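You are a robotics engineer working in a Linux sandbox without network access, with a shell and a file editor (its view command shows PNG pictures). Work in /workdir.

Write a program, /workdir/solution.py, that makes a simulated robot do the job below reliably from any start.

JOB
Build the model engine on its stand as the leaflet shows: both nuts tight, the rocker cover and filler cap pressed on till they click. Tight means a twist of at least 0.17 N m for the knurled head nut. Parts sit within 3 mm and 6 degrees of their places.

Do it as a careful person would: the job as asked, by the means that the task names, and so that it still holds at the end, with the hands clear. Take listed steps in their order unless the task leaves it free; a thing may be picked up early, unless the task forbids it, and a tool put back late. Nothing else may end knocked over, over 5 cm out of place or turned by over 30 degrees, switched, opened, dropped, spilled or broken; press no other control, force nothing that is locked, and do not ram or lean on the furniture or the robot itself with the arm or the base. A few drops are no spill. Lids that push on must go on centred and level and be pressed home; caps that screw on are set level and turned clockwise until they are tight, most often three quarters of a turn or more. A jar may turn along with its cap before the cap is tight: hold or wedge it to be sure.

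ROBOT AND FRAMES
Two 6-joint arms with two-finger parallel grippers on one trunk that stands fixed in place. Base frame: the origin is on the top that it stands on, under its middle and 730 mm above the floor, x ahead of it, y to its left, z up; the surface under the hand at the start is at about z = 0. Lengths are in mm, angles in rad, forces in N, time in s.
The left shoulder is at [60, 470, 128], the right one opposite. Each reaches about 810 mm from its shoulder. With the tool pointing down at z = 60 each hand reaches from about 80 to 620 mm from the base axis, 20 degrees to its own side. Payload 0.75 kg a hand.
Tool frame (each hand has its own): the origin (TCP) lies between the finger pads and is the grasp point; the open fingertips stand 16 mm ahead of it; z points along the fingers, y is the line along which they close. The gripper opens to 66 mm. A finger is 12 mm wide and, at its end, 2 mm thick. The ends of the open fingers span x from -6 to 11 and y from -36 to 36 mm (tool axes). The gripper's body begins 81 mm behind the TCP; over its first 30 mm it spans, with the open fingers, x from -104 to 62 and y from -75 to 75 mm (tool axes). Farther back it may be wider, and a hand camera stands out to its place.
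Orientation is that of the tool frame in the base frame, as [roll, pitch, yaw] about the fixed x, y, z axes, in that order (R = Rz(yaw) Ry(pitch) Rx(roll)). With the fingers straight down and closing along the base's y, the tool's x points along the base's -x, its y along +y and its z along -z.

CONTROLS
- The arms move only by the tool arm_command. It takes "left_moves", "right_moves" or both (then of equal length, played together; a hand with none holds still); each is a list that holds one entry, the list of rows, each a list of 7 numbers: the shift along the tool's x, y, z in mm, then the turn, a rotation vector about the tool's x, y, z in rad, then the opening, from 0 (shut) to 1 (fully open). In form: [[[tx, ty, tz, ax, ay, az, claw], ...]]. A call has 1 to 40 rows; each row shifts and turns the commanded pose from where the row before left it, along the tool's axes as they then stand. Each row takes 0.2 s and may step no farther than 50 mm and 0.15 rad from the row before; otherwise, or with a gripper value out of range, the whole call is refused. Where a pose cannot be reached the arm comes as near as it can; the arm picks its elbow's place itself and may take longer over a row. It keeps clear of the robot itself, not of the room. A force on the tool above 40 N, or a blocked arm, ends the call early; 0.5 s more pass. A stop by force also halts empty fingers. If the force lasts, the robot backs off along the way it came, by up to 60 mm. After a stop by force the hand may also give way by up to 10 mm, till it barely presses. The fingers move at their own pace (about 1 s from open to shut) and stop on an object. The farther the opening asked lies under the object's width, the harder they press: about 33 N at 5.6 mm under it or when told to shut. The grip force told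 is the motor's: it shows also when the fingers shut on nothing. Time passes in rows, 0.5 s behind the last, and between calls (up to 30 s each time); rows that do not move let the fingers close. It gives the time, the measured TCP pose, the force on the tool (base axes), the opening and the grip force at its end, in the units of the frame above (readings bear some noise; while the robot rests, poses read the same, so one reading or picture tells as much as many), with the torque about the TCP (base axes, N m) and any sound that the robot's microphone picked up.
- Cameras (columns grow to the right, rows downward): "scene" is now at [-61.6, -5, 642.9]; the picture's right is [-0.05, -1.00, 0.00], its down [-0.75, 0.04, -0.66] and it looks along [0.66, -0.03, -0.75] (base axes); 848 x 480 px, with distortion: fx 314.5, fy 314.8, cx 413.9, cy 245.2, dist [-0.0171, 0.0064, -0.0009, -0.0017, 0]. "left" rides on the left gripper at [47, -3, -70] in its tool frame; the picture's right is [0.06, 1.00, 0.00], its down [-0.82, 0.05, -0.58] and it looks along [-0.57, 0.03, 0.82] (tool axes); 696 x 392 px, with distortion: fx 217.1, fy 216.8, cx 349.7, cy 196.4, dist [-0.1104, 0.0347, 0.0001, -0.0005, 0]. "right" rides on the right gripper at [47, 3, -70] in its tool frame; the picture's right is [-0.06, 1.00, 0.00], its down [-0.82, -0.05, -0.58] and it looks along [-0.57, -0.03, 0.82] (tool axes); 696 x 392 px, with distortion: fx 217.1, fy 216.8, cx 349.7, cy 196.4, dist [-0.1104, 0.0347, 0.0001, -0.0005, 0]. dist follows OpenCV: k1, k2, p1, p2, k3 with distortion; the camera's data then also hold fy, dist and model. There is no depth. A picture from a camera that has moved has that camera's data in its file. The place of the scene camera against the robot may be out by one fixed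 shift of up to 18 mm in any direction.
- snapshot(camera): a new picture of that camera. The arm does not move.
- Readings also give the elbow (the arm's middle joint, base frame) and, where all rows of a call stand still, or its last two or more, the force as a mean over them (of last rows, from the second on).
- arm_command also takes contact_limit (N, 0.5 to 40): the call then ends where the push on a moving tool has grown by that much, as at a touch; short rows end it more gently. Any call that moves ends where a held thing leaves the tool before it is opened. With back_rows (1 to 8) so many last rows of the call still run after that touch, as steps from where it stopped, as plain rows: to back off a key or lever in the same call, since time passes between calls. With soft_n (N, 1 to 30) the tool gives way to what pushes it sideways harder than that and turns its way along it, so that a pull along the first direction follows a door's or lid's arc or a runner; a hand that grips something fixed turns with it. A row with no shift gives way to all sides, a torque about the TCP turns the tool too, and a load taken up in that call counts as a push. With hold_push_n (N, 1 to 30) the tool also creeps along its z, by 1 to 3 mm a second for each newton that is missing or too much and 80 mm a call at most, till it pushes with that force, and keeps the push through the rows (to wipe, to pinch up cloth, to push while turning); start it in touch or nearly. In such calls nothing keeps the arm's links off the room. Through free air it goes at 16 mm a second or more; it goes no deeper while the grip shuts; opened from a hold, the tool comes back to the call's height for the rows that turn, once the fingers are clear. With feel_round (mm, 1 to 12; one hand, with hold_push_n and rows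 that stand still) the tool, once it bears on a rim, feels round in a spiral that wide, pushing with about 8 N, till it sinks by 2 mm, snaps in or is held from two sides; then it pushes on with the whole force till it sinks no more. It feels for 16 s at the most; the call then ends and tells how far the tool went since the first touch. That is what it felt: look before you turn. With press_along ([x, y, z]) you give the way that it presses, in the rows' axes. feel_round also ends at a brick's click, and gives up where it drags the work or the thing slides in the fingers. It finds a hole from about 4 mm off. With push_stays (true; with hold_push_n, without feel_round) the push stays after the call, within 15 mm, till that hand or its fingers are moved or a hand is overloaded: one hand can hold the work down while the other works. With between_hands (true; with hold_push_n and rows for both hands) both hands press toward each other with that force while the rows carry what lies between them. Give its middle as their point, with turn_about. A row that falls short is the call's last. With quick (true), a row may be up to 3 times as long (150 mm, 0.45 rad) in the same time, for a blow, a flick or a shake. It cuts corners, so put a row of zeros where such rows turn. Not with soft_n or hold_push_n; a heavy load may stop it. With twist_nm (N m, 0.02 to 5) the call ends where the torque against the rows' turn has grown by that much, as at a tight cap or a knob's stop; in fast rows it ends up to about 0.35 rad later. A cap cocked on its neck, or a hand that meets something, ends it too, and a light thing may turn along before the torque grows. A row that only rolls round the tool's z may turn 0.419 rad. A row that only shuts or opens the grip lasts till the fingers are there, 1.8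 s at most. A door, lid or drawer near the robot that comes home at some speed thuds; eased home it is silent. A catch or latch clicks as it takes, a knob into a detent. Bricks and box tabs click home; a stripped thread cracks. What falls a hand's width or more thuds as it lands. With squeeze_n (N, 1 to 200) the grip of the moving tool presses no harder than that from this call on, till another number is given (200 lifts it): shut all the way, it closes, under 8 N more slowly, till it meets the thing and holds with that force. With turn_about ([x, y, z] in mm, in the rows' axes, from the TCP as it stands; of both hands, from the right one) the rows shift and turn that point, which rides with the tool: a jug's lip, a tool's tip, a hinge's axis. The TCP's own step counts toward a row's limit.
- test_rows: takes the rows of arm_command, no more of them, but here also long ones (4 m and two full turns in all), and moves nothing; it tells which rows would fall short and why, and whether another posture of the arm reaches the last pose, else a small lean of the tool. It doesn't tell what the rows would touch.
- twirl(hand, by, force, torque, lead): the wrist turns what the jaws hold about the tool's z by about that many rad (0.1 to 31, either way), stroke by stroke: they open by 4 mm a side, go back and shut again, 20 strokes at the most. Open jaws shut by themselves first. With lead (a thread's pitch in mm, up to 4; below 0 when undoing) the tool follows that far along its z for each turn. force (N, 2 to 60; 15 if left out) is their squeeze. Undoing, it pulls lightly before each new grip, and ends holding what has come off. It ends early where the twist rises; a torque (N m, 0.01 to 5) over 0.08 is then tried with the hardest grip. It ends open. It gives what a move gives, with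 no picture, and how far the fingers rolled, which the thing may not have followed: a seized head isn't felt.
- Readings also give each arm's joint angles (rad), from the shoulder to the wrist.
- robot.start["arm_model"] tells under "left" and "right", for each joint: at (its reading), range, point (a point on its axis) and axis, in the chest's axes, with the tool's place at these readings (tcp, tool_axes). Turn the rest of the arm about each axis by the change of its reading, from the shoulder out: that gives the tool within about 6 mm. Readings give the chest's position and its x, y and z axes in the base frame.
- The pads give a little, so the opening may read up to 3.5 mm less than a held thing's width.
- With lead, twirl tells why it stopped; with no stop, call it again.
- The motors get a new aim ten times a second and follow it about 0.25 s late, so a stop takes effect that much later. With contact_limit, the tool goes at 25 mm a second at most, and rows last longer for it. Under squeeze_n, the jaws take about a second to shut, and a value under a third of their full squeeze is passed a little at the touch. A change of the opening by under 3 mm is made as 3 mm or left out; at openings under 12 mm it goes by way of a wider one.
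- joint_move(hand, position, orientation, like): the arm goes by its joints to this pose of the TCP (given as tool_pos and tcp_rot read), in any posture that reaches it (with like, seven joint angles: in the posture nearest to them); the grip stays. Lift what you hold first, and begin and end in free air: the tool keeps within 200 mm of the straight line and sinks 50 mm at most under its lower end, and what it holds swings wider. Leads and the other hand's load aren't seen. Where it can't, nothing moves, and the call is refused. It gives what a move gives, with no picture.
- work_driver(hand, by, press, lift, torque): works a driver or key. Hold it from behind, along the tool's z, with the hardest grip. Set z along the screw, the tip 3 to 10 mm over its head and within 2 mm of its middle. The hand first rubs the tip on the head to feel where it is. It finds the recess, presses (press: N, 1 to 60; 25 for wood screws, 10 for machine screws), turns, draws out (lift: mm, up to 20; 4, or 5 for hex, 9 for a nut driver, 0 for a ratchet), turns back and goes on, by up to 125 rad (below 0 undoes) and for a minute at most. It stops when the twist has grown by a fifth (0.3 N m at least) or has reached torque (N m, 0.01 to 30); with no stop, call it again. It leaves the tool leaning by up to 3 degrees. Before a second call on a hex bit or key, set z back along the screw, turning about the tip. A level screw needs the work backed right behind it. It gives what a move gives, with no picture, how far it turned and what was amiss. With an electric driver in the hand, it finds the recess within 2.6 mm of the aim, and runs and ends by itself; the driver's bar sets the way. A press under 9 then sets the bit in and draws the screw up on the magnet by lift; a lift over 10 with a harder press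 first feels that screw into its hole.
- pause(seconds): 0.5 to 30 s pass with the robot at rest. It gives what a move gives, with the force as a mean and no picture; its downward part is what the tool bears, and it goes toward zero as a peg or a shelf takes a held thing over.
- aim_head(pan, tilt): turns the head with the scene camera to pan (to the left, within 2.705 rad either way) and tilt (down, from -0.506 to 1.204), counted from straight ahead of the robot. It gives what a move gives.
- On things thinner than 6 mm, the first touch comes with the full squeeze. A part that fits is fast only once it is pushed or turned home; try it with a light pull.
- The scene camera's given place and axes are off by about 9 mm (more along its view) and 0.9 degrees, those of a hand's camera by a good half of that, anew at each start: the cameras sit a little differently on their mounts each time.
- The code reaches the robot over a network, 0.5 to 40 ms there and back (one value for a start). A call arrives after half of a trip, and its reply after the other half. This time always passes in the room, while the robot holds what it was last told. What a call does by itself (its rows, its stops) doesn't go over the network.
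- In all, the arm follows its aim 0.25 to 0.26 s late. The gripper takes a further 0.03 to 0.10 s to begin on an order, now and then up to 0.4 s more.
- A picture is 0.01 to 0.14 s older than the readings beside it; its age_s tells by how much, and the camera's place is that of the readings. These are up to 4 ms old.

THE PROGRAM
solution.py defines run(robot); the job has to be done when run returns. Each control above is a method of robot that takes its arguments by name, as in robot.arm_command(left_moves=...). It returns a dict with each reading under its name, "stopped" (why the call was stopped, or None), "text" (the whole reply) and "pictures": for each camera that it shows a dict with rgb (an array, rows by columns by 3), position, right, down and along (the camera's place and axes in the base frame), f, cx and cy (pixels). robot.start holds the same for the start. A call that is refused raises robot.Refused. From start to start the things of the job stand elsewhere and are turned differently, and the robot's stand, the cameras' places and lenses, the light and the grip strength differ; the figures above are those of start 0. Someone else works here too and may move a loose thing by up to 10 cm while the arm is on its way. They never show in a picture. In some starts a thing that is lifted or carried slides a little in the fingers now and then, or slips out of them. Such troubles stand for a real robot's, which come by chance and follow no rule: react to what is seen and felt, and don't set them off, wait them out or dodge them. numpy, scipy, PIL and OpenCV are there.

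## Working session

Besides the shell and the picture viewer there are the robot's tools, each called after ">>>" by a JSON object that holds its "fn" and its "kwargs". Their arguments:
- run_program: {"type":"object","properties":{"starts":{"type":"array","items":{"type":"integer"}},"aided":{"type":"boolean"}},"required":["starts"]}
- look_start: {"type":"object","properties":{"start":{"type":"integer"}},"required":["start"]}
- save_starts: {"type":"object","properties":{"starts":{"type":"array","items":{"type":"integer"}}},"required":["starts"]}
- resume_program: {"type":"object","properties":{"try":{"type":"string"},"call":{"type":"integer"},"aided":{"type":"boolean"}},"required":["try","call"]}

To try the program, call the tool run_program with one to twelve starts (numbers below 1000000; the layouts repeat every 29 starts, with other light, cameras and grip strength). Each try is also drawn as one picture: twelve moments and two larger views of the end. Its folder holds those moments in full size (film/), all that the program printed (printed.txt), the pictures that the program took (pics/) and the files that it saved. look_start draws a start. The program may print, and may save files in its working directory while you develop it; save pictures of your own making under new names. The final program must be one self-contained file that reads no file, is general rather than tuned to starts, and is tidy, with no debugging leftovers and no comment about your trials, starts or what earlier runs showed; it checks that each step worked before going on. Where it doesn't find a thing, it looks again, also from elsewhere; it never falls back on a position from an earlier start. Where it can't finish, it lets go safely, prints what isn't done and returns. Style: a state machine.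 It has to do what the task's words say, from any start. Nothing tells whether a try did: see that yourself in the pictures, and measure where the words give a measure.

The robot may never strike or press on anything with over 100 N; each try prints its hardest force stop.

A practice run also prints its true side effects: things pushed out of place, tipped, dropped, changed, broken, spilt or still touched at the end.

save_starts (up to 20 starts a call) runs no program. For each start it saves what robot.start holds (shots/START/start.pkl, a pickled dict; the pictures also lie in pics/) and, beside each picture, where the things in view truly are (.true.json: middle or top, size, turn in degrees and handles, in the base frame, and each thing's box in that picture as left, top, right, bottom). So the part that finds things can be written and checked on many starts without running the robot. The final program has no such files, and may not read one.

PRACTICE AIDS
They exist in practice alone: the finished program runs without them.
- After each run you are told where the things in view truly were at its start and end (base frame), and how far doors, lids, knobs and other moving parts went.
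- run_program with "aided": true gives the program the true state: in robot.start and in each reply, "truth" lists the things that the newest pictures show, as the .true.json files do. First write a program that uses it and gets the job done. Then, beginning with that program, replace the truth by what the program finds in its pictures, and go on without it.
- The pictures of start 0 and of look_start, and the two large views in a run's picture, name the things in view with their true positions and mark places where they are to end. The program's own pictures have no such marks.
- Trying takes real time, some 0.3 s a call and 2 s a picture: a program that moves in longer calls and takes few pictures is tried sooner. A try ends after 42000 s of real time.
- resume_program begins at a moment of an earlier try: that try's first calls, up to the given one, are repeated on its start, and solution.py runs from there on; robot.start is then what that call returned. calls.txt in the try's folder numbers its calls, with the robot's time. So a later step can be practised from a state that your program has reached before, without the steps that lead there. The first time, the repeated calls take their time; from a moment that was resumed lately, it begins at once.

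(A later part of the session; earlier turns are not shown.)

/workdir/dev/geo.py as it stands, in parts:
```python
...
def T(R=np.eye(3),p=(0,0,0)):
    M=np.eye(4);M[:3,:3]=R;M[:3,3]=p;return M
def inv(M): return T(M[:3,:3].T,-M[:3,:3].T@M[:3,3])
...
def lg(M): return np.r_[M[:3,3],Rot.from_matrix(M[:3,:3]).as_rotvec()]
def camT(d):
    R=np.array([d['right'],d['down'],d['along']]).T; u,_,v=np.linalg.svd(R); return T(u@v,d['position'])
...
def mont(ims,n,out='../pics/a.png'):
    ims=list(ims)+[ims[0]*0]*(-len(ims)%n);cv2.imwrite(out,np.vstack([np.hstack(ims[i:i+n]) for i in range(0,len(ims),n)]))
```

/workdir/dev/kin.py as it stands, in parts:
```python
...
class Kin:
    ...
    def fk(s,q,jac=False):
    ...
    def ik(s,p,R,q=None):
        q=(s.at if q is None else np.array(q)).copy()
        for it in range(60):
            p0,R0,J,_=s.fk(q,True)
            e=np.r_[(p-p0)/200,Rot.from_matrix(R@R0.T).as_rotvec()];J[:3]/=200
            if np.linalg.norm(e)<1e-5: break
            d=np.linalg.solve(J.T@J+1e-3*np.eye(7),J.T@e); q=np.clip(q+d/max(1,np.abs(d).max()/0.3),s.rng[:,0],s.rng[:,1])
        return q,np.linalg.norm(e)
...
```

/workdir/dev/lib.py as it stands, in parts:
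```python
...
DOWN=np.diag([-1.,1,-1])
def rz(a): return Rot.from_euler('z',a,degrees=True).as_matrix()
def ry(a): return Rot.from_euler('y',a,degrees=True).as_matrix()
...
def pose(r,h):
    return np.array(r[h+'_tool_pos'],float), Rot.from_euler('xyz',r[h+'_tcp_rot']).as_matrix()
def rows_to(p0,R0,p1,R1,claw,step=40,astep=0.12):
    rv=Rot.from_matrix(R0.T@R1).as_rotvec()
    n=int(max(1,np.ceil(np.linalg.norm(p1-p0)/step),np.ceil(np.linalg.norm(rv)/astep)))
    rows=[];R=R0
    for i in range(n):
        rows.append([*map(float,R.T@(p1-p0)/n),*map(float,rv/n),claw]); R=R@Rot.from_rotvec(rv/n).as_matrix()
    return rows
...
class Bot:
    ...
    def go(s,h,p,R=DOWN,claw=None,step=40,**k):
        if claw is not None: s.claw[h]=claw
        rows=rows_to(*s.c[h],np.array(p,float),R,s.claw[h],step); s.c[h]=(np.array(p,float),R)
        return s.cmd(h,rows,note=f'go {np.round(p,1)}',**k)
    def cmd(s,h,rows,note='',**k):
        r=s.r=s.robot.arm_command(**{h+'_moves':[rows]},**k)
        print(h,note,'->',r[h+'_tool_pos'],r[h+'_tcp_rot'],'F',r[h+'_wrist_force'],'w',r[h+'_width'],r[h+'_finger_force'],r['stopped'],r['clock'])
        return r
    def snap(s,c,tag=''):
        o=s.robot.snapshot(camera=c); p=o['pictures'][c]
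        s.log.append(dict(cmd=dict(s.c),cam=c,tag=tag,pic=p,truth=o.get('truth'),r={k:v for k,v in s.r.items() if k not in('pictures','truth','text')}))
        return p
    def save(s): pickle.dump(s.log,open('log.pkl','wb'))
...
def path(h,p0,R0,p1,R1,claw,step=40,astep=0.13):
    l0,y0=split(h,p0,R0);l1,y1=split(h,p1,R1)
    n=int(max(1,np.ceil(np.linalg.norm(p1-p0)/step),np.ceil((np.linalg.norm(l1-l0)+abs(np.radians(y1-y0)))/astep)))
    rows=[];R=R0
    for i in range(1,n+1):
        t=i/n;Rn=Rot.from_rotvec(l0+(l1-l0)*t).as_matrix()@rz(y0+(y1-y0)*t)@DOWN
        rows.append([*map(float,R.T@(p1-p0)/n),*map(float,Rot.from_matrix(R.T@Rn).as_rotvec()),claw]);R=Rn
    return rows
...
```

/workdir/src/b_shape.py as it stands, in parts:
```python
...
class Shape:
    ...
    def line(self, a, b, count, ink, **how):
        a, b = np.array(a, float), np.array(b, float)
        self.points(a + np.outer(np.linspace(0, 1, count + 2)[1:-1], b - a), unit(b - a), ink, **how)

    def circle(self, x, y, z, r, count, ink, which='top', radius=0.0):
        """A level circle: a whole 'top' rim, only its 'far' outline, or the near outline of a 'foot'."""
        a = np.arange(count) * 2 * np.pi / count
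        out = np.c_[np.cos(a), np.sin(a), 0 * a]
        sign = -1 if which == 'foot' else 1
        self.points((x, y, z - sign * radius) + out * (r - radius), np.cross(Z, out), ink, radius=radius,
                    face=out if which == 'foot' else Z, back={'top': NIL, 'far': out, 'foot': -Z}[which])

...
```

View /workdir/pics/b.png

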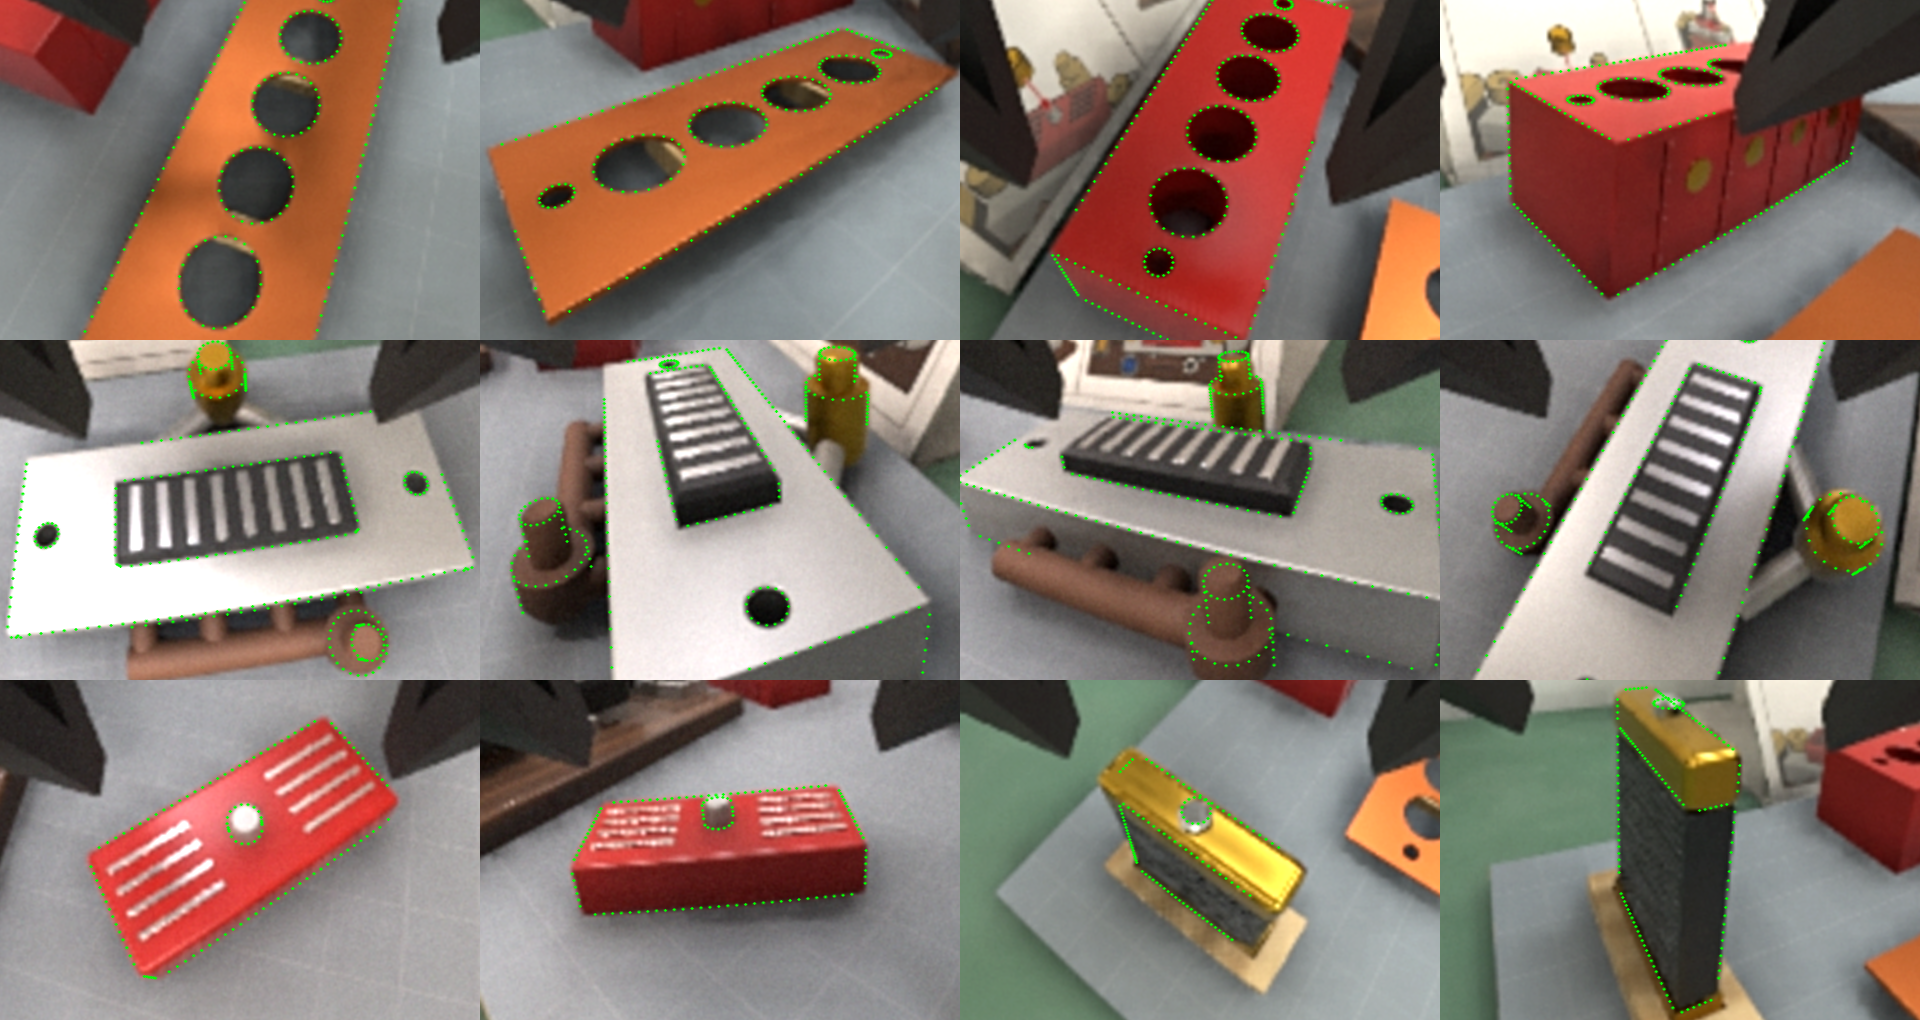

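```bash
cd /workdir
cat > solution.py <<'E'
import sys; sys.path.insert(0,'/workdir/dev')
from lib import *
from kin import Kin
def run(robot):
    sys.stdout=open('log.txt','w')
    b=Bot(robot); rng=np.random.default_rng(1); out=[]
    b.go('right',[300,-380,280]); b.go('left',[300,400,280])
    for h,p,R in (('right',[362,-47,190],rz(54)@DOWN),('left',[300,200,150],rz(20)@ry(-15)@DOWN)):
        k=Kin(robot.start,h)
        b.go(h,p,R); q0,_=k.ik(*b.c[h],b.r[h+'_joint angles']); q=q0.copy()
        def mv(q,tag,n=1):
            p,R=k.fk(q); rows=rows_to(*b.c[h],p,R,1); b.c[h]=(p,R); r=b.cmd(h,rows); out.append((h,tag,q.copy(),k.ik(*pose(r,h),q)[0],r[h+'_joint angles'],p,r[h+'_tool_pos'],r[h+'_wrist_force'],r[h+'_moment']))
        e=np.array([1,1,0,1,1,1,1.])
        for s in [.02]+[.002]*3+[-.002]*14+[-.004]*4: q=q+e*s; mv(q,'ramp')
        for i in range(30): q=q0+e*rng.normal(0,1,7)*(.03 if i<15 else .012); mv(q,'rand')
        b.go(h,[300,400 if h=='left' else -380,280],rz(0)@ry(-40)@DOWN)
        for c in (1,.75,.5,.3,.15,0):
            b.cmd(h,[[0,0,0,0,0,0,c]]); b.snap(h,'fing')
    pickle.dump(out,open('fr.pkl','wb')); b.save()
E
```

```text
(no output)
```

>>> {"fn": "run_program", "kwargs": {"starts": [8,9]}}

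```text
start 8: the program ran to its end; ended at 104 s after 134 calls; force stops 0; side effects: none; picture: runs/007_start8/film.png
truly, at the start (base frame, mm): engine display stand middle [362.0, -39.0, 70.0], turned -90.0 degrees; model engine block middle [467.0, 125.0, 30.0], turned 85.0 degrees; model piston middle [403.0, 349.0, 12.0], turned 107.0 degrees; model piston middle [203.0, 161.0, 21.0], turned 36.0 degrees; model piston middle [465.0, 324.0, 21.0], turned 96.0 degrees; model piston middle [219.0, 260.0, 21.0], turned -129.0 degrees; model head gasket middle [392.0, 165.0, 19.0], turned -90.0 degrees; model cylinder head middle [461.0, -252.0, 28.0], turned -90.0 degrees; model air cleaner middle [236.0, -68.0, 18.0], turned 119.0 degrees; model exhaust stack middle [248.0, -338.0, 39.0], turned -129.0 degrees; model radiator core middle [452.0, 283.0, 54.0], turned -90.0 degrees; model oil filter middle [549.0, 289.0, 10.0], turned 103.0 degrees; knurled head nut middle [407.0, -351.0, 16.0], turned 11.0 degrees; knurled head nut middle [347.0, -220.0, 16.0], turned -17.0 degrees; model rocker cover middle [286.0, -394.0, 21.0], turned 2.0 degrees; model filler cap middle [455.0, -360.0, 16.0], turned 136.0 degrees
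truly, at the end (base frame, mm): engine display stand middle [362.0, -39.0, 70.0], turned -90.0 degrees; model engine block middle [467.0, 125.0, 30.0], turned 85.0 degrees; model piston middle [403.0, 349.0, 12.0], turned 107.0 degrees; model piston middle [203.0, 161.0, 21.0], turned 36.0 degrees; model piston middle [465.0, 324.0, 21.0], turned 96.0 degrees; model piston middle [219.0, 260.0, 21.0], turned -129.0 degrees; model head gasket middle [392.0, 165.0, 19.0], turned -90.0 degrees; model cylinder head middle [461.0, -252.0, 28.0], turned -90.0 degrees; model air cleaner middle [236.0, -68.0, 18.0], turned 119.0 degrees; model exhaust stack middle [248.0, -338.0, 39.0], turned -129.0 degrees; model radiator core middle [452.0, 283.0, 54.0], turned -90.0 degrees; model oil filter middle [549.0, 289.0, 10.0], turned 103.0 degrees; knurled head nut middle [407.0, -351.0, 16.0], turned 11.0 degrees; knurled head nut middle [347.0, -220.0, 16.0], turned -17.0 degrees; model rocker cover middle [286.0, -394.0, 21.0], turned 2.0 degrees; model filler cap middle [455.0, -360.0, 16.0], turned 136.0 degrees

start 9: the program ran to its end; ended at 100 s after 134 calls; force stops 0; side effects: none; picture: runs/007_start9/film.png
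truly, at the start (base frame, mm): engine display stand middle [362.0, -39.0, 70.0], turned -90.0 degrees; model engine block middle [477.0, 165.0, 30.0], turned -90.0 degrees; model piston middle [279.0, 264.0, 21.0], turned -113.0 degrees; model piston middle [406.0, 359.0, 10.0], turned -177.0 degrees; model piston middle [177.0, 124.0, 10.0], turned 82.0 degrees; model piston middle [277.0, 40.0, 21.0], turned 155.0 degrees; model head gasket middle [392.0, 165.0, 19.0], turned -90.0 degrees; model cylinder head middle [461.0, -252.0, 28.0], turned -90.0 degrees; model air cleaner middle [365.0, -426.0, 18.0], turned 12.0 degrees; model exhaust stack middle [415.0, -423.0, 39.0], turned 21.0 degrees; model radiator core middle [452.0, 283.0, 54.0], turned -90.0 degrees; model oil filter middle [291.0, 211.0, 26.0], turned 175.0 degrees; knurled head nut middle [225.0, 21.0, 16.0], turned -80.0 degrees; knurled head nut middle [487.0, -416.0, 16.0], turned 138.0 degrees; model rocker cover middle [258.0, -331.0, 21.0], turned 41.0 degrees; model filler cap middle [275.0, -63.0, 16.0], turned -123.0 degrees
truly, at the end (base frame, mm): engine display stand middle [362.0, -39.0, 70.0], turned -90.0 degrees; model engine block middle [477.0, 165.0, 30.0], turned -90.0 degrees; model piston middle [279.0, 264.0, 21.0], turned -113.0 degrees; model piston middle [406.0, 359.0, 10.0], turned -177.0 degrees; model piston middle [177.0, 124.0, 10.0], turned 82.0 degrees; model piston middle [277.0, 40.0, 21.0], turned 155.0 degrees; model head gasket middle [392.0, 165.0, 19.0], turned -90.0 degrees; model cylinder head middle [461.0, -252.0, 28.0], turned -90.0 degrees; model air cleaner middle [365.0, -426.0, 18.0], turned 12.0 degrees; model exhaust stack middle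 [415.0, -423.0, 39.0], turned 21.0 degrees; model radiator core middle [452.0, 283.0, 54.0], turned -90.0 degrees; model oil filter middle [291.0, 211.0, 26.0], turned 175.0 degrees; knurled head nut middle [225.0, 21.0, 16.0], turned -80.0 degrees; knurled head nut middle [487.0, -416.0, 16.0], turned 138.0 degrees; model rocker cover middle [258.0, -331.0, 21.0], turned 41.0 degrees; model filler cap middle [275.0, -63.0, 16.0], turned -123.0 degrees
```

```bash
cd /workdir/dev; python3 -c "
from lib import *
np.set_printoptions(suppress=True,linewidth=200,precision=1)
o=pickle.load(open('../runs/007_start8/fr.pkl','rb'));ix=[0,1,3,4,5,6]
for a,b in list(zip(o,o[1:]))[:42]:
    print(b[1],(b[2]-a[3])[ix]*1000,'err',(b[2]-b[3])[ix]*1000,b[5]-b[6],b[7])
for n in (8,9):
  o=pickle.load(open(f'../runs/007_start{n}/fr.pkl','rb'))
  for h in ('right','left'):
    E=np.array([(b[2]-b[3])[ix]*1000 for b in o if b[0]==h]);print(h,E.min(0),E.max(0))
"; tail -6 ../runs/007_start8/log.txt | cut -c1-150
```

```text
ramp [ 2.3  7.1  4.1 17.   3.9  4.4] err [ 1.4  5.1  1.6 14.8  0.4  4.1] [-3.   1.9 -3. ] [0.2, 1.2, 1.4]
ramp [ 3.4  7.1  3.6 16.8  2.4  6.1] err [ 1.6  0.3  3.5 13.2 -1.5  2.6] [-3.   1.7 -1.1] [-1.2, -4.1, -0.2]
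ramp [ 3.6  2.3  5.5 15.2  0.5  4.6] err [ -0.8  -7.8  10.6  16.5 -10.6   1.4] [-2.3  1.7  0.9] [-4.7, -6.9, -2.6]
ramp [ -2.8  -9.8   8.6  14.5 -12.6  -0.6] err [ -2.7 -10.3   6.   12.6  -7.4   0.1] [-0.9  0.7  3.5] [-0.5, -1.4, 0.6]
ramp [ -4.7 -12.3   4.   10.6  -9.4  -1.9] err [ -4.5 -12.4   4.   13.9  -0.4  -3. ] [-0.9 -0.7  5.3] [1.8, 3.1, 1.0]
ramp [ -6.5 -14.4   2.   11.9  -2.4  -5. ] err [ -6.3 -13.8   4.1  11.7  -9.1  -4.8] [ 1.1 -0.   5.8] [-3.7, -5.6, -2.9]
ramp [ -8.3 -15.8   2.1   9.7 -11.1  -6.8] err [ -8.5 -15.5   7.3  14.   -9.7  -6.2] [ 1.4 -0.8  5.8] [-0.8, -0.3, -0.4]
ramp [-10.5 -17.5   5.3  12.  -11.7  -8.2] err [-10.2 -19.7   8.9  15.5 -12.2  -5.2] [ 1.9 -1.1  7.5] [-0.1, 0.3, 0.4]
ramp [-12.2 -21.7   6.9  13.5 -14.2  -7.2] err [ -6.6 -19.5   3.4  13.   -6.8  -1.6] [ 0.7 -0.5  9.1] [0.3, 2.9, 0.4]
ramp [ -8.6 -21.5   1.4  11.   -8.8  -3.6] err [ -6.6 -23.3   5.8  11.2 -11.5  -1.6] [ 1.2 -0.4 10.2] [-1.9, -3.2, -2.7]
ramp [ -8.6 -25.3   3.8   9.2 -13.5  -3.6] err [ -8.1 -25.5   5.   12.4  -9.6  -2.4] [ 1.4 -1.1 11.6] [-0.1, 0.5, -1.5]
ramp [-10.1 -27.5   3.   10.4 -11.6  -4.4] err [ -7.4 -25.    4.7  13.7  -7.8  -1.1] [ 0.7 -1.  11.5] [1.5, 2.0, -0.7]
ramp [ -9.4 -27.    2.7  11.7  -9.8  -3.1] err [ -9.  -29.4   7.6  16.9 -12.4  -1.7] [ 1.  -0.9 12.9] [1.0, 1.1, -1.2]
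ramp [-11.  -31.4   5.6  14.9 -14.4  -3.7] err [ -8.2 -27.8   1.   16.1  -6.4  -1.7] [ 0.7 -0.9 14.1] [1.4, 2.5, -2.1]
ramp [-10.2 -29.8  -1.   14.1  -8.4  -3.7] err [ -7.8 -29.5   4.1  13.2  -6.8  -2.6] [ 0.7 -1.5 14.1] [-1.5, -0.6, -2.1]
ramp [ -9.8 -31.5   2.1  11.2  -8.8  -4.6] err [ -7.6 -27.4   2.2  12.4  -2.9  -4.2] [ 0.5 -1.9 13.6] [2.0, 3.7, -0.7]
ramp [ -9.6 -29.4   0.2  10.4  -4.9  -6.2] err [ -8.4 -30.6  11.1  13.6 -11.6  -3.4] [ 0.8 -1.9 12.6] [-0.7, -1.5, -2.3]
ramp [-12.4 -34.6   7.1   9.6 -15.6  -7.4] err [ -7.1 -29.    7.   13.8  -4.2  -3.4] [-0.3 -2.2 13. ] [4.2, 5.5, 1.1]
ramp [-11.1 -33.    3.    9.8  -8.2  -7.4] err [ -7.8 -34.4  15.1  13.  -14.7  -1.5] [ 0.4 -2.1 13.5] [1.3, 2.4, -1.4]
ramp [-11.8 -38.4  11.1   9.  -18.7  -5.5] err [ -4.9 -32.7  10.1   9.  -12.3   1.3] [-0.  -1.4 14.2] [1.0, 0.8, -1.3]
ramp [ -8.9 -36.7   6.1   5.  -16.3  -2.7] err [ -9.4 -30.3   9.5  10.  -14.   -2.4] [ 2.  -2.3 13.1] [-0.3, -0.9, -3.0]
rand [ 19.   12.3 -11.6  55.2  17.4  -0.5] err [-1.2 -2.7 -0.2 16.4 -3.2  0.3] [-1.8  1.9  1.5] [-5.8, -8.0, -3.4]
rand [  5.8 -16.4  39.7   5.7 -38.7  11.5] err [  2.1 -16.1  17.9  10.7 -12.1   8.9] [-3.3  0.9  3.2] [3.1, 3.7, 2.3]
rand [-29.8  -9.1   8.2 -29.1   2.3  14. ] err [-1.  -7.7  3.8  6.5 -5.7  7.1] [-0.5  0.6  2.9] [-3.5, -6.1, -2.6]
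rand [  5.2  13.2 -68.8 -26.7  -3.3  -5.8] err [  1.1 -12.2  16.9  11.6 -15.8  -4.1] [-2.2  1.8  1.5] [-5.0, -8.2, -2.9]
rand [ 15.8 -44.5  64.8  57.   50.7  27.9] err [  1.5 -29.2  13.5  15.6  -4.5   7.2] [-4.7 -0.1 11.1] [2.3, 3.2, 0.0]
rand [  14.9  -51.1   51.8   30.2 -102.6  -32.7] err [ -2.5 -29.5  11.6  15.9  -4.3  -5.9] [-3.  -1.2 12. ] [5.3, 8.5, 2.3]
rand [-24.5 -42.4   9.5  13.7  17.3  32.4] err [ -4.7 -36.1   8.   13.9 -10.8   6.7] [-1.1 -1.  16.4] [0.5, -0.1, -2.5]
rand [ 24.2   1.9  27.1  -2.2  30.7 -43.3] err [-2.2  1.2  0.9 12.7  5.3 -6.4] [-1.8 -0.2 -0.9] [2.1, 1.3, 2.4]
rand [ -1.5  -9.  -30.5  29.4 -12.9  -3.7] err [ -1.8 -11.8 -14.8  22.   -1.   -3.8] [-1.9  3.2 10.4] [-1.6, -3.2, -2.3]
rand [-62.5  -5.2   1.7  43.1 -58.6  33.3] err [-2.6 -5.2  6.2 17.5 -7.3  4.7] [-1.5  1.5  1. ] [1.1, -1.5, 0.4]
rand [ 67.4 -20.1  21.7   2.3  69.  -13.3] err [ -7.2 -19.7  18.2   8.9  -3.   -9.9] [-0.2 -3.8  4.8] [2.3, 4.2, 1.2]
rand [-88.4 -14.1  18.9   7.1 -78.8 -35.4] err [ -2.8 -12.4   6.1  12.1  -4.5  -4.3] [-1.1 -0.   4.7] [2.0, 1.1, 2.2]
rand [ 68.1  11.3 -17.2  19.6  58.5  57.9] err [-5.6 -7.1  5.1 13.7 -5.6  4.3] [ 0.2 -0.1  2.2] [-5.8, -7.5, -2.2]
rand [-24.5 -30.4  36.8 -67.2 -23.8 -21. ] err [ -4.6 -30.9  25.    8.3 -13.   -3.9] [-1.  -2.8  8.5] [4.0, 5.9, 1.8]
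rand [-55.  -18.   19.2  72.   11.3  31.7] err [ -4.2 -15.3   4.9  16.4   1.5   5.4] [-1.9 -0.7  6.5] [4.0, 4.6, 1.6]
rand [ 43.2 -35.8   0.1  18.8 -26.8 -29.5] err [ -4.5 -24.5   0.7  13.9  -2.3  -6.5] [-0.9 -0.6 12.4] [4.4, 6.8, 1.0]
rand [-11.3  -3.8 -20.1   6.7  11.6 -20.7] err [-9.1 -6.2 -4.1 14.3 -1.8 -5.8] [ 1.9 -0.6  4.4] [-3.3, -3.7, -2.1]
rand [  1.2   1.9 -33.9  30.2  23.2  -5.4] err [ 0.3 -3.3 -1.6 21.3 -3.8 -2.6] [-3.1  3.1  2.1] [-5.4, -7.0, -2.5]
rand [-22.7 -14.5  21.9   9.7 -28.    4.6] err [ -4.8 -11.8  18.3   9.7 -10.2   3.2] [-0.3 -1.4  0.7] [1.0, 1.0, 1.2]
rand [ 13.6 -21.   20.5   2.4 -16.5  -5.4] err [  2.2 -21.3  20.7   9.6 -10.3  -3.5] [-3.8 -0.1  4.9] [3.7, 5.2, 1.5]
rand [-14.2  -1.7  23.9  27.1 -15.4   7.2] err [-8.7 -0.9  2.6 18.9  2.  -0. ] [ 0.2 -1.2 -0.3] [0.6, 0.5, 1.6]
right [-10.2 -36.1 -14.8   6.5 -15.9  -9.9] [ 2.7  5.1 25.  22.   5.7  8.9]
left [ -7.1  -6.  -21.8  -8.3  -5.5 -10.9] [ 6.1 21.3  9.1  5.6 10.9  9.9]
right [ -6.6 -41.4  -2.   -5.5 -27.5  -7.5] [ 5.5 10.2 41.2  7.   5.2 13.3]
left [-10.6 -14.9 -15.2 -10.2  -8.5 -16.4] [ 6.4 13.2  9.8  6.4  9.2 11.7]
left  -> [299.9, 401.0, 280.0] [-3.115, 0.704, -3.121] F [0.0, -1.1, 1.2] w 66.1 0.1 None 99.2
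left  -> [299.2, 401.6, 279.6] [-3.122, 0.7, -3.124] F [1.5, 1.3, 0.0] w 49.9 0.1 None 100.2
left  -> [299.2, 400.9, 280.0] [-3.117, 0.705, -3.13] F [0.1, -2.5, 1.4] w 33.1 0.1 None 101.2
left  -> [298.8, 400.5, 279.6] [-3.111, 0.702, -3.126] F [-0.7, -0.9, 1.2] w 20.0 0.1 None 102.2
left  -> [299.5, 401.4, 279.6] [-3.119, 0.704, -3.13] F [1.8, -0.9, 1.4] w 9.9 0.1 None 103.1
left  -> [299.1, 400.9, 279.2] [-3.114, 0.7, -3.126] F [-0.9, -1.4, 0.8] w 0.0 25.7 None 104.1
```

```bash
cd /workdir/dev; cat > plot.py <<'E'
import numpy as np,cv2
COL=[(200,0,0),(0,0,220),(0,150,0),(0,140,220),(150,0,150),(120,120,0),(0,0,0)]
def plot(series,title='',w=480,h=240,line=True):
    im=np.full((h,w,3),255,np.uint8);S=[(np.arange(len(s)),np.array(s)) if not isinstance(s,tuple) else (np.array(s[0]),np.array(s[1])) for s in series]
    x0,x1=min(s[0].min() for s in S),max(s[0].max() for s in S);y0,y1=min(s[1].min() for s in S),max(s[1].max() for s in S)
    f=lambda x,y:np.c_[40+(x-x0)/(x1-x0+1e-9)*(w-50),h-18-(y-y0)/(y1-y0+1e-9)*(h-36)].astype(np.int32)
    if y0<0<y1: cv2.polylines(im,[f(np.array([x0,x1]),np.zeros(2))],0,(180,180,180))
    for s,c in zip(S,COL):
        p=f(*s)
        if line: cv2.polylines(im,[p],0,c,1,cv2.LINE_AA)
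        for a in p: cv2.circle(im,tuple(map(int,a)),2,c,-1)
    for t,p in((title,(60,12)),(f'{y1:.3g}',(0,22)),(f'{y0:.3g}',(0,h-18)),(f'{x0:.3g}',(40,h-3)),(f'{x1:.3g}',(w-40,h-3))): cv2.putText(im,t,p,0,.4,(0,0,0))
    return im
def grid(ims,n,out='/workdir/pics/a.png'):
    ims=list(ims)+[ims[0]*0]*(-len(ims)%n);cv2.imwrite(out,np.vstack([np.hstack(ims[i:i+n]) for i in range(0,len(ims),n)]))
E
python3 -c "
from kin import *
from plot import *
ix=[0,1,3,4,5,6];ims=[]
for n,h in((8,'left'),(9,'left'),(9,'right')):
  o=[b for b in pickle.load(open(f'../runs/007_start{n}/fr.pkl','rb')) if b[0]==h];k=Kin(pickle.load(open(f'../shots/{n}/start.pkl','rb')),h)
  C=np.array([b[2] for b in o]);Q=np.array([b[3] for b in o]);Qr=np.array([b[4] for b in o])
  tau=np.array([k.fk(b[3],True)[2].T@np.r_[np.array(b[7])/1000,b[8]] for b in o])
  for j in (0,1,3,5): ims.append(plot([(C[:,j]-C[0,j])*1e3,(Q[:,j]-C[0,j])*1e3,(Qr[:,j]-C[0,j])*1e3],f'{n} {h} j{j} cmd(blue) q(red)'))
  for j in (0,1,3,5): ims.append(plot([((C-Q)[:,j]*1e3,-tau[:,j])],f'tau vs err',line=False))
grid(ims,4)
"
```

```text
(no output)
```

View /workdir/pics/a.png

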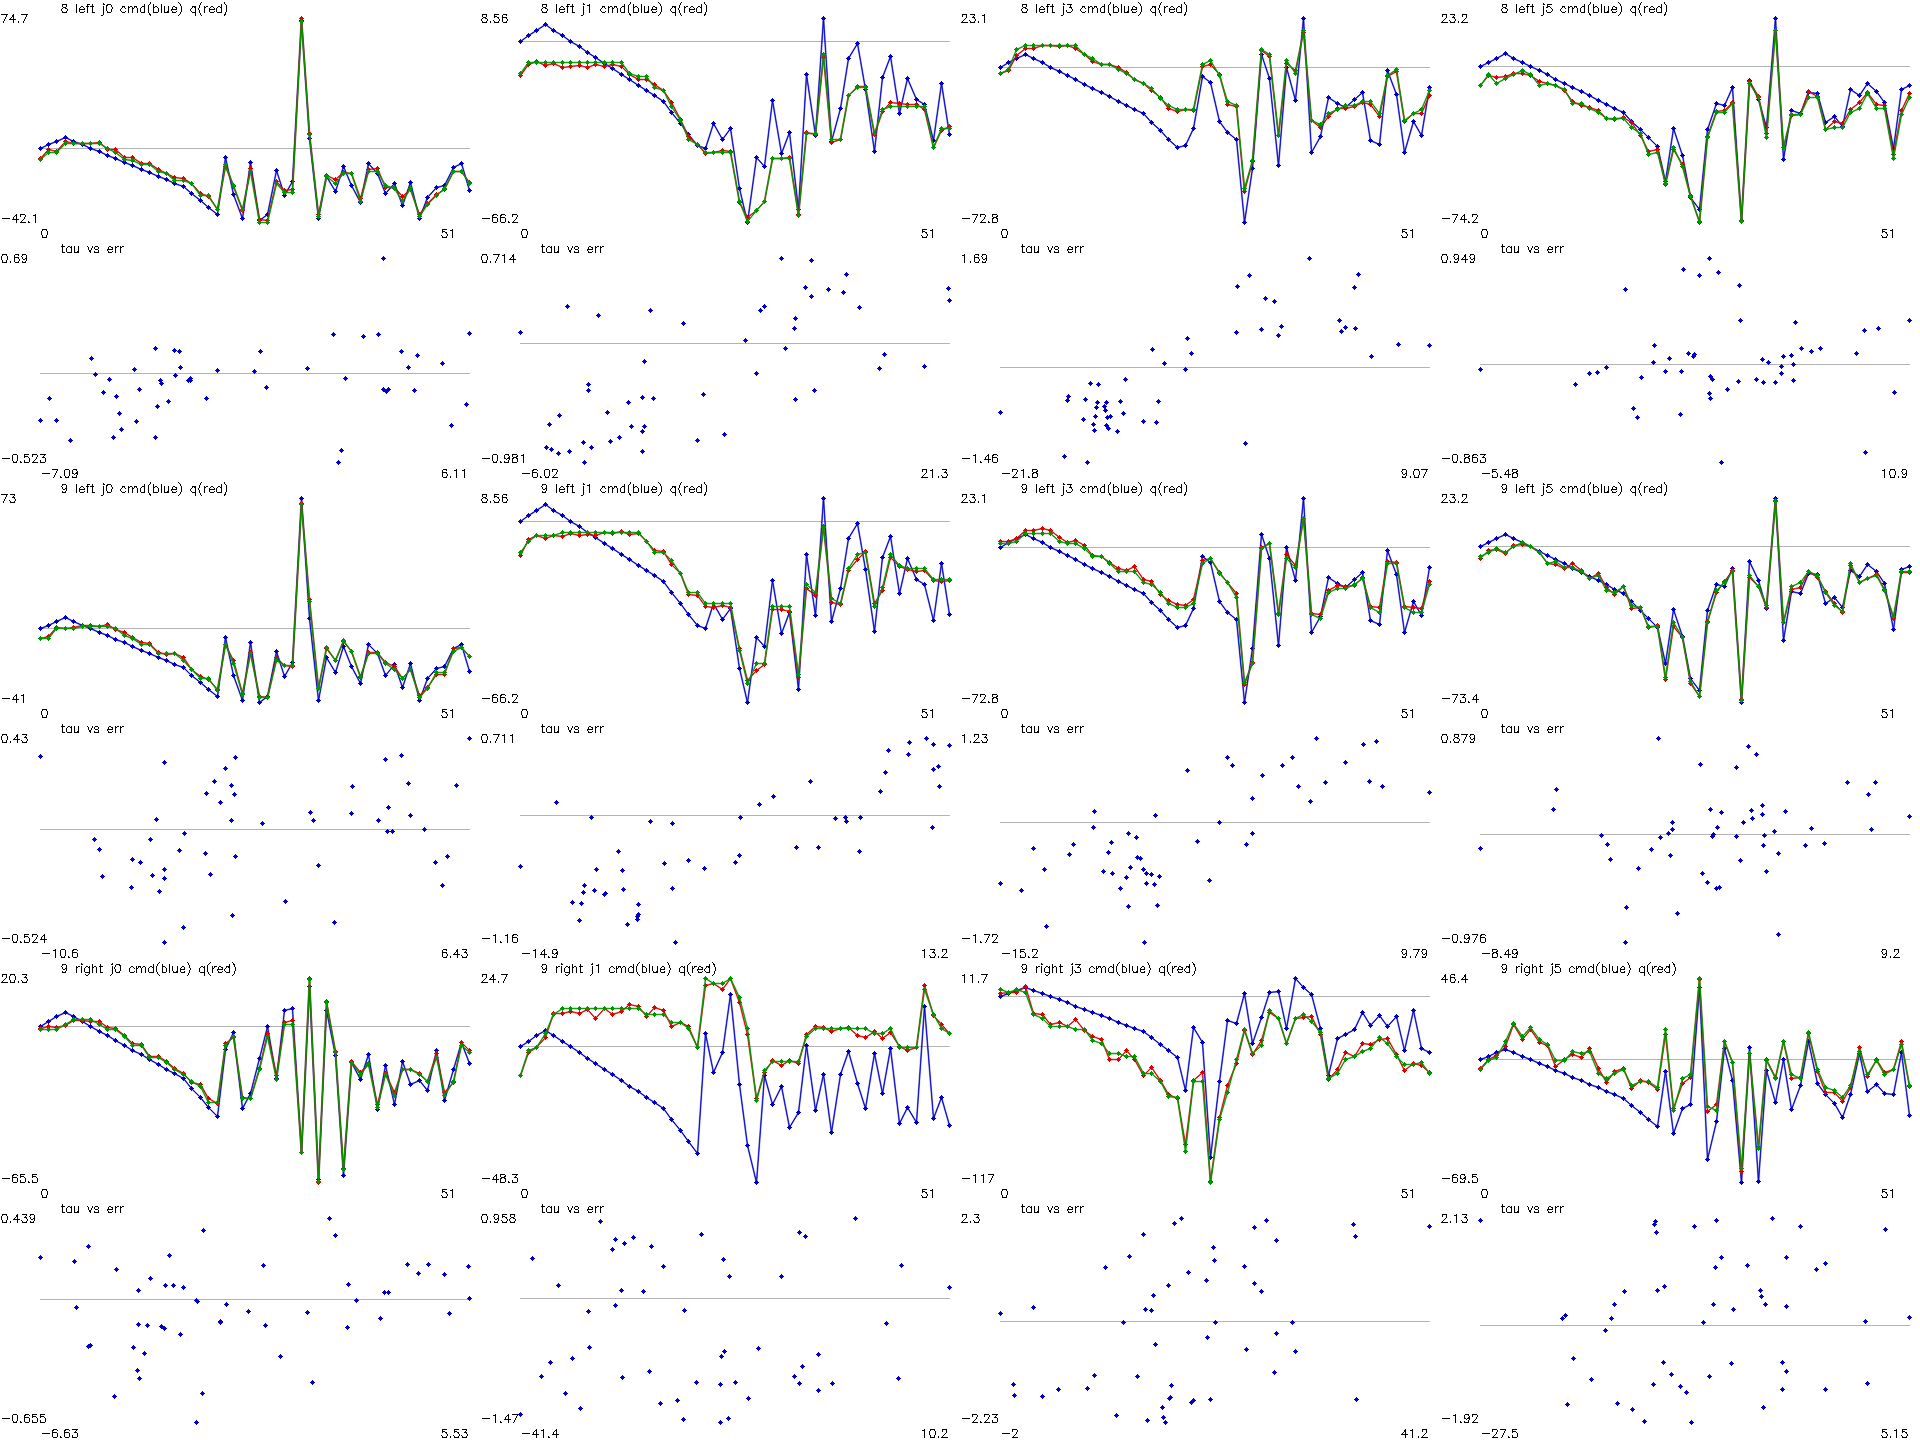

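```bash
cd /workdir/dev; python3 -c "
from geo import *
L=pickle.load(open('../runs/007_start8/log.pkl','rb'))
def g(im): return (255*(im/255.)**.5).astype(np.uint8)[...,::-1].copy()
ims=[]
for i in (0,2,5):
    im=cv2.resize(g(L[i]['pic']['rgb'])[120:,:],None,fx=2,fy=2,interpolation=cv2.INTER_CUBIC)
    for x in range(0,696,50): cv2.putText(im,str(x),(2*x,10),0,.4,(0,0,255));cv2.line(im,(2*x,0),(2*x,20),(0,0,255))
    for y in range(150,392,50): cv2.putText(im,str(y),(0,2*(y-120)),0,.4,(0,0,255));cv2.line(im,(0,2*(y-120)),(30,2*(y-120)),(0,0,255))
    ims.append(im)
mont(ims,1)
np.set_printoptions(suppress=True,linewidth=200,precision=3)
for h in('left','right'):
  A=[]
  for s in range(32):
    st=pickle.load(open(f'../shots/{s}/start.pkl','rb'));d=st['pictures'][h]
    A.append(np.r_[lg(inv(T(*pose(st,h)[::-1]))@camT(d)),d['f'],d['cx'],d['cy'],d['dist'][:2]])
  print(np.mean(A,0),np.std(A,0))
A=[]
for s in range(32):
    st=pickle.load(open(f'../shots/{s}/start.pkl','rb'));d=st['pictures']['scene'];A.append(np.r_[d['f'],d['dist'][:2],st['left_tool_pos'],st['right_tool_pos'],st['left_tcp_rot'][1]])
print(np.min(A,0),np.max(A,0))
"
```

```text
[ 47.558  -1.819 -70.083  -0.49   -0.462   1.46  217.1   349.7   196.4    -0.11    0.035] [0.86  0.174 1.27  0.001 0.001 0.001 0.    0.    0.    0.    0.   ]
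[ 47.673   3.927 -70.831  -0.469  -0.498   1.575 217.1   349.7   196.4    -0.11    0.035] [0.363 0.136 0.315 0.001 0.001 0.001 0.    0.    0.    0.    0.   ]
[ 300.5     -0.017    0.006  271.6      4.     229.5    270.9   -476.8    231.5     -0.023] [ 414.7     -0.017    0.006  396.4    471.7    307.6    414.5   -139.7    323.1     -0.01 ]
```

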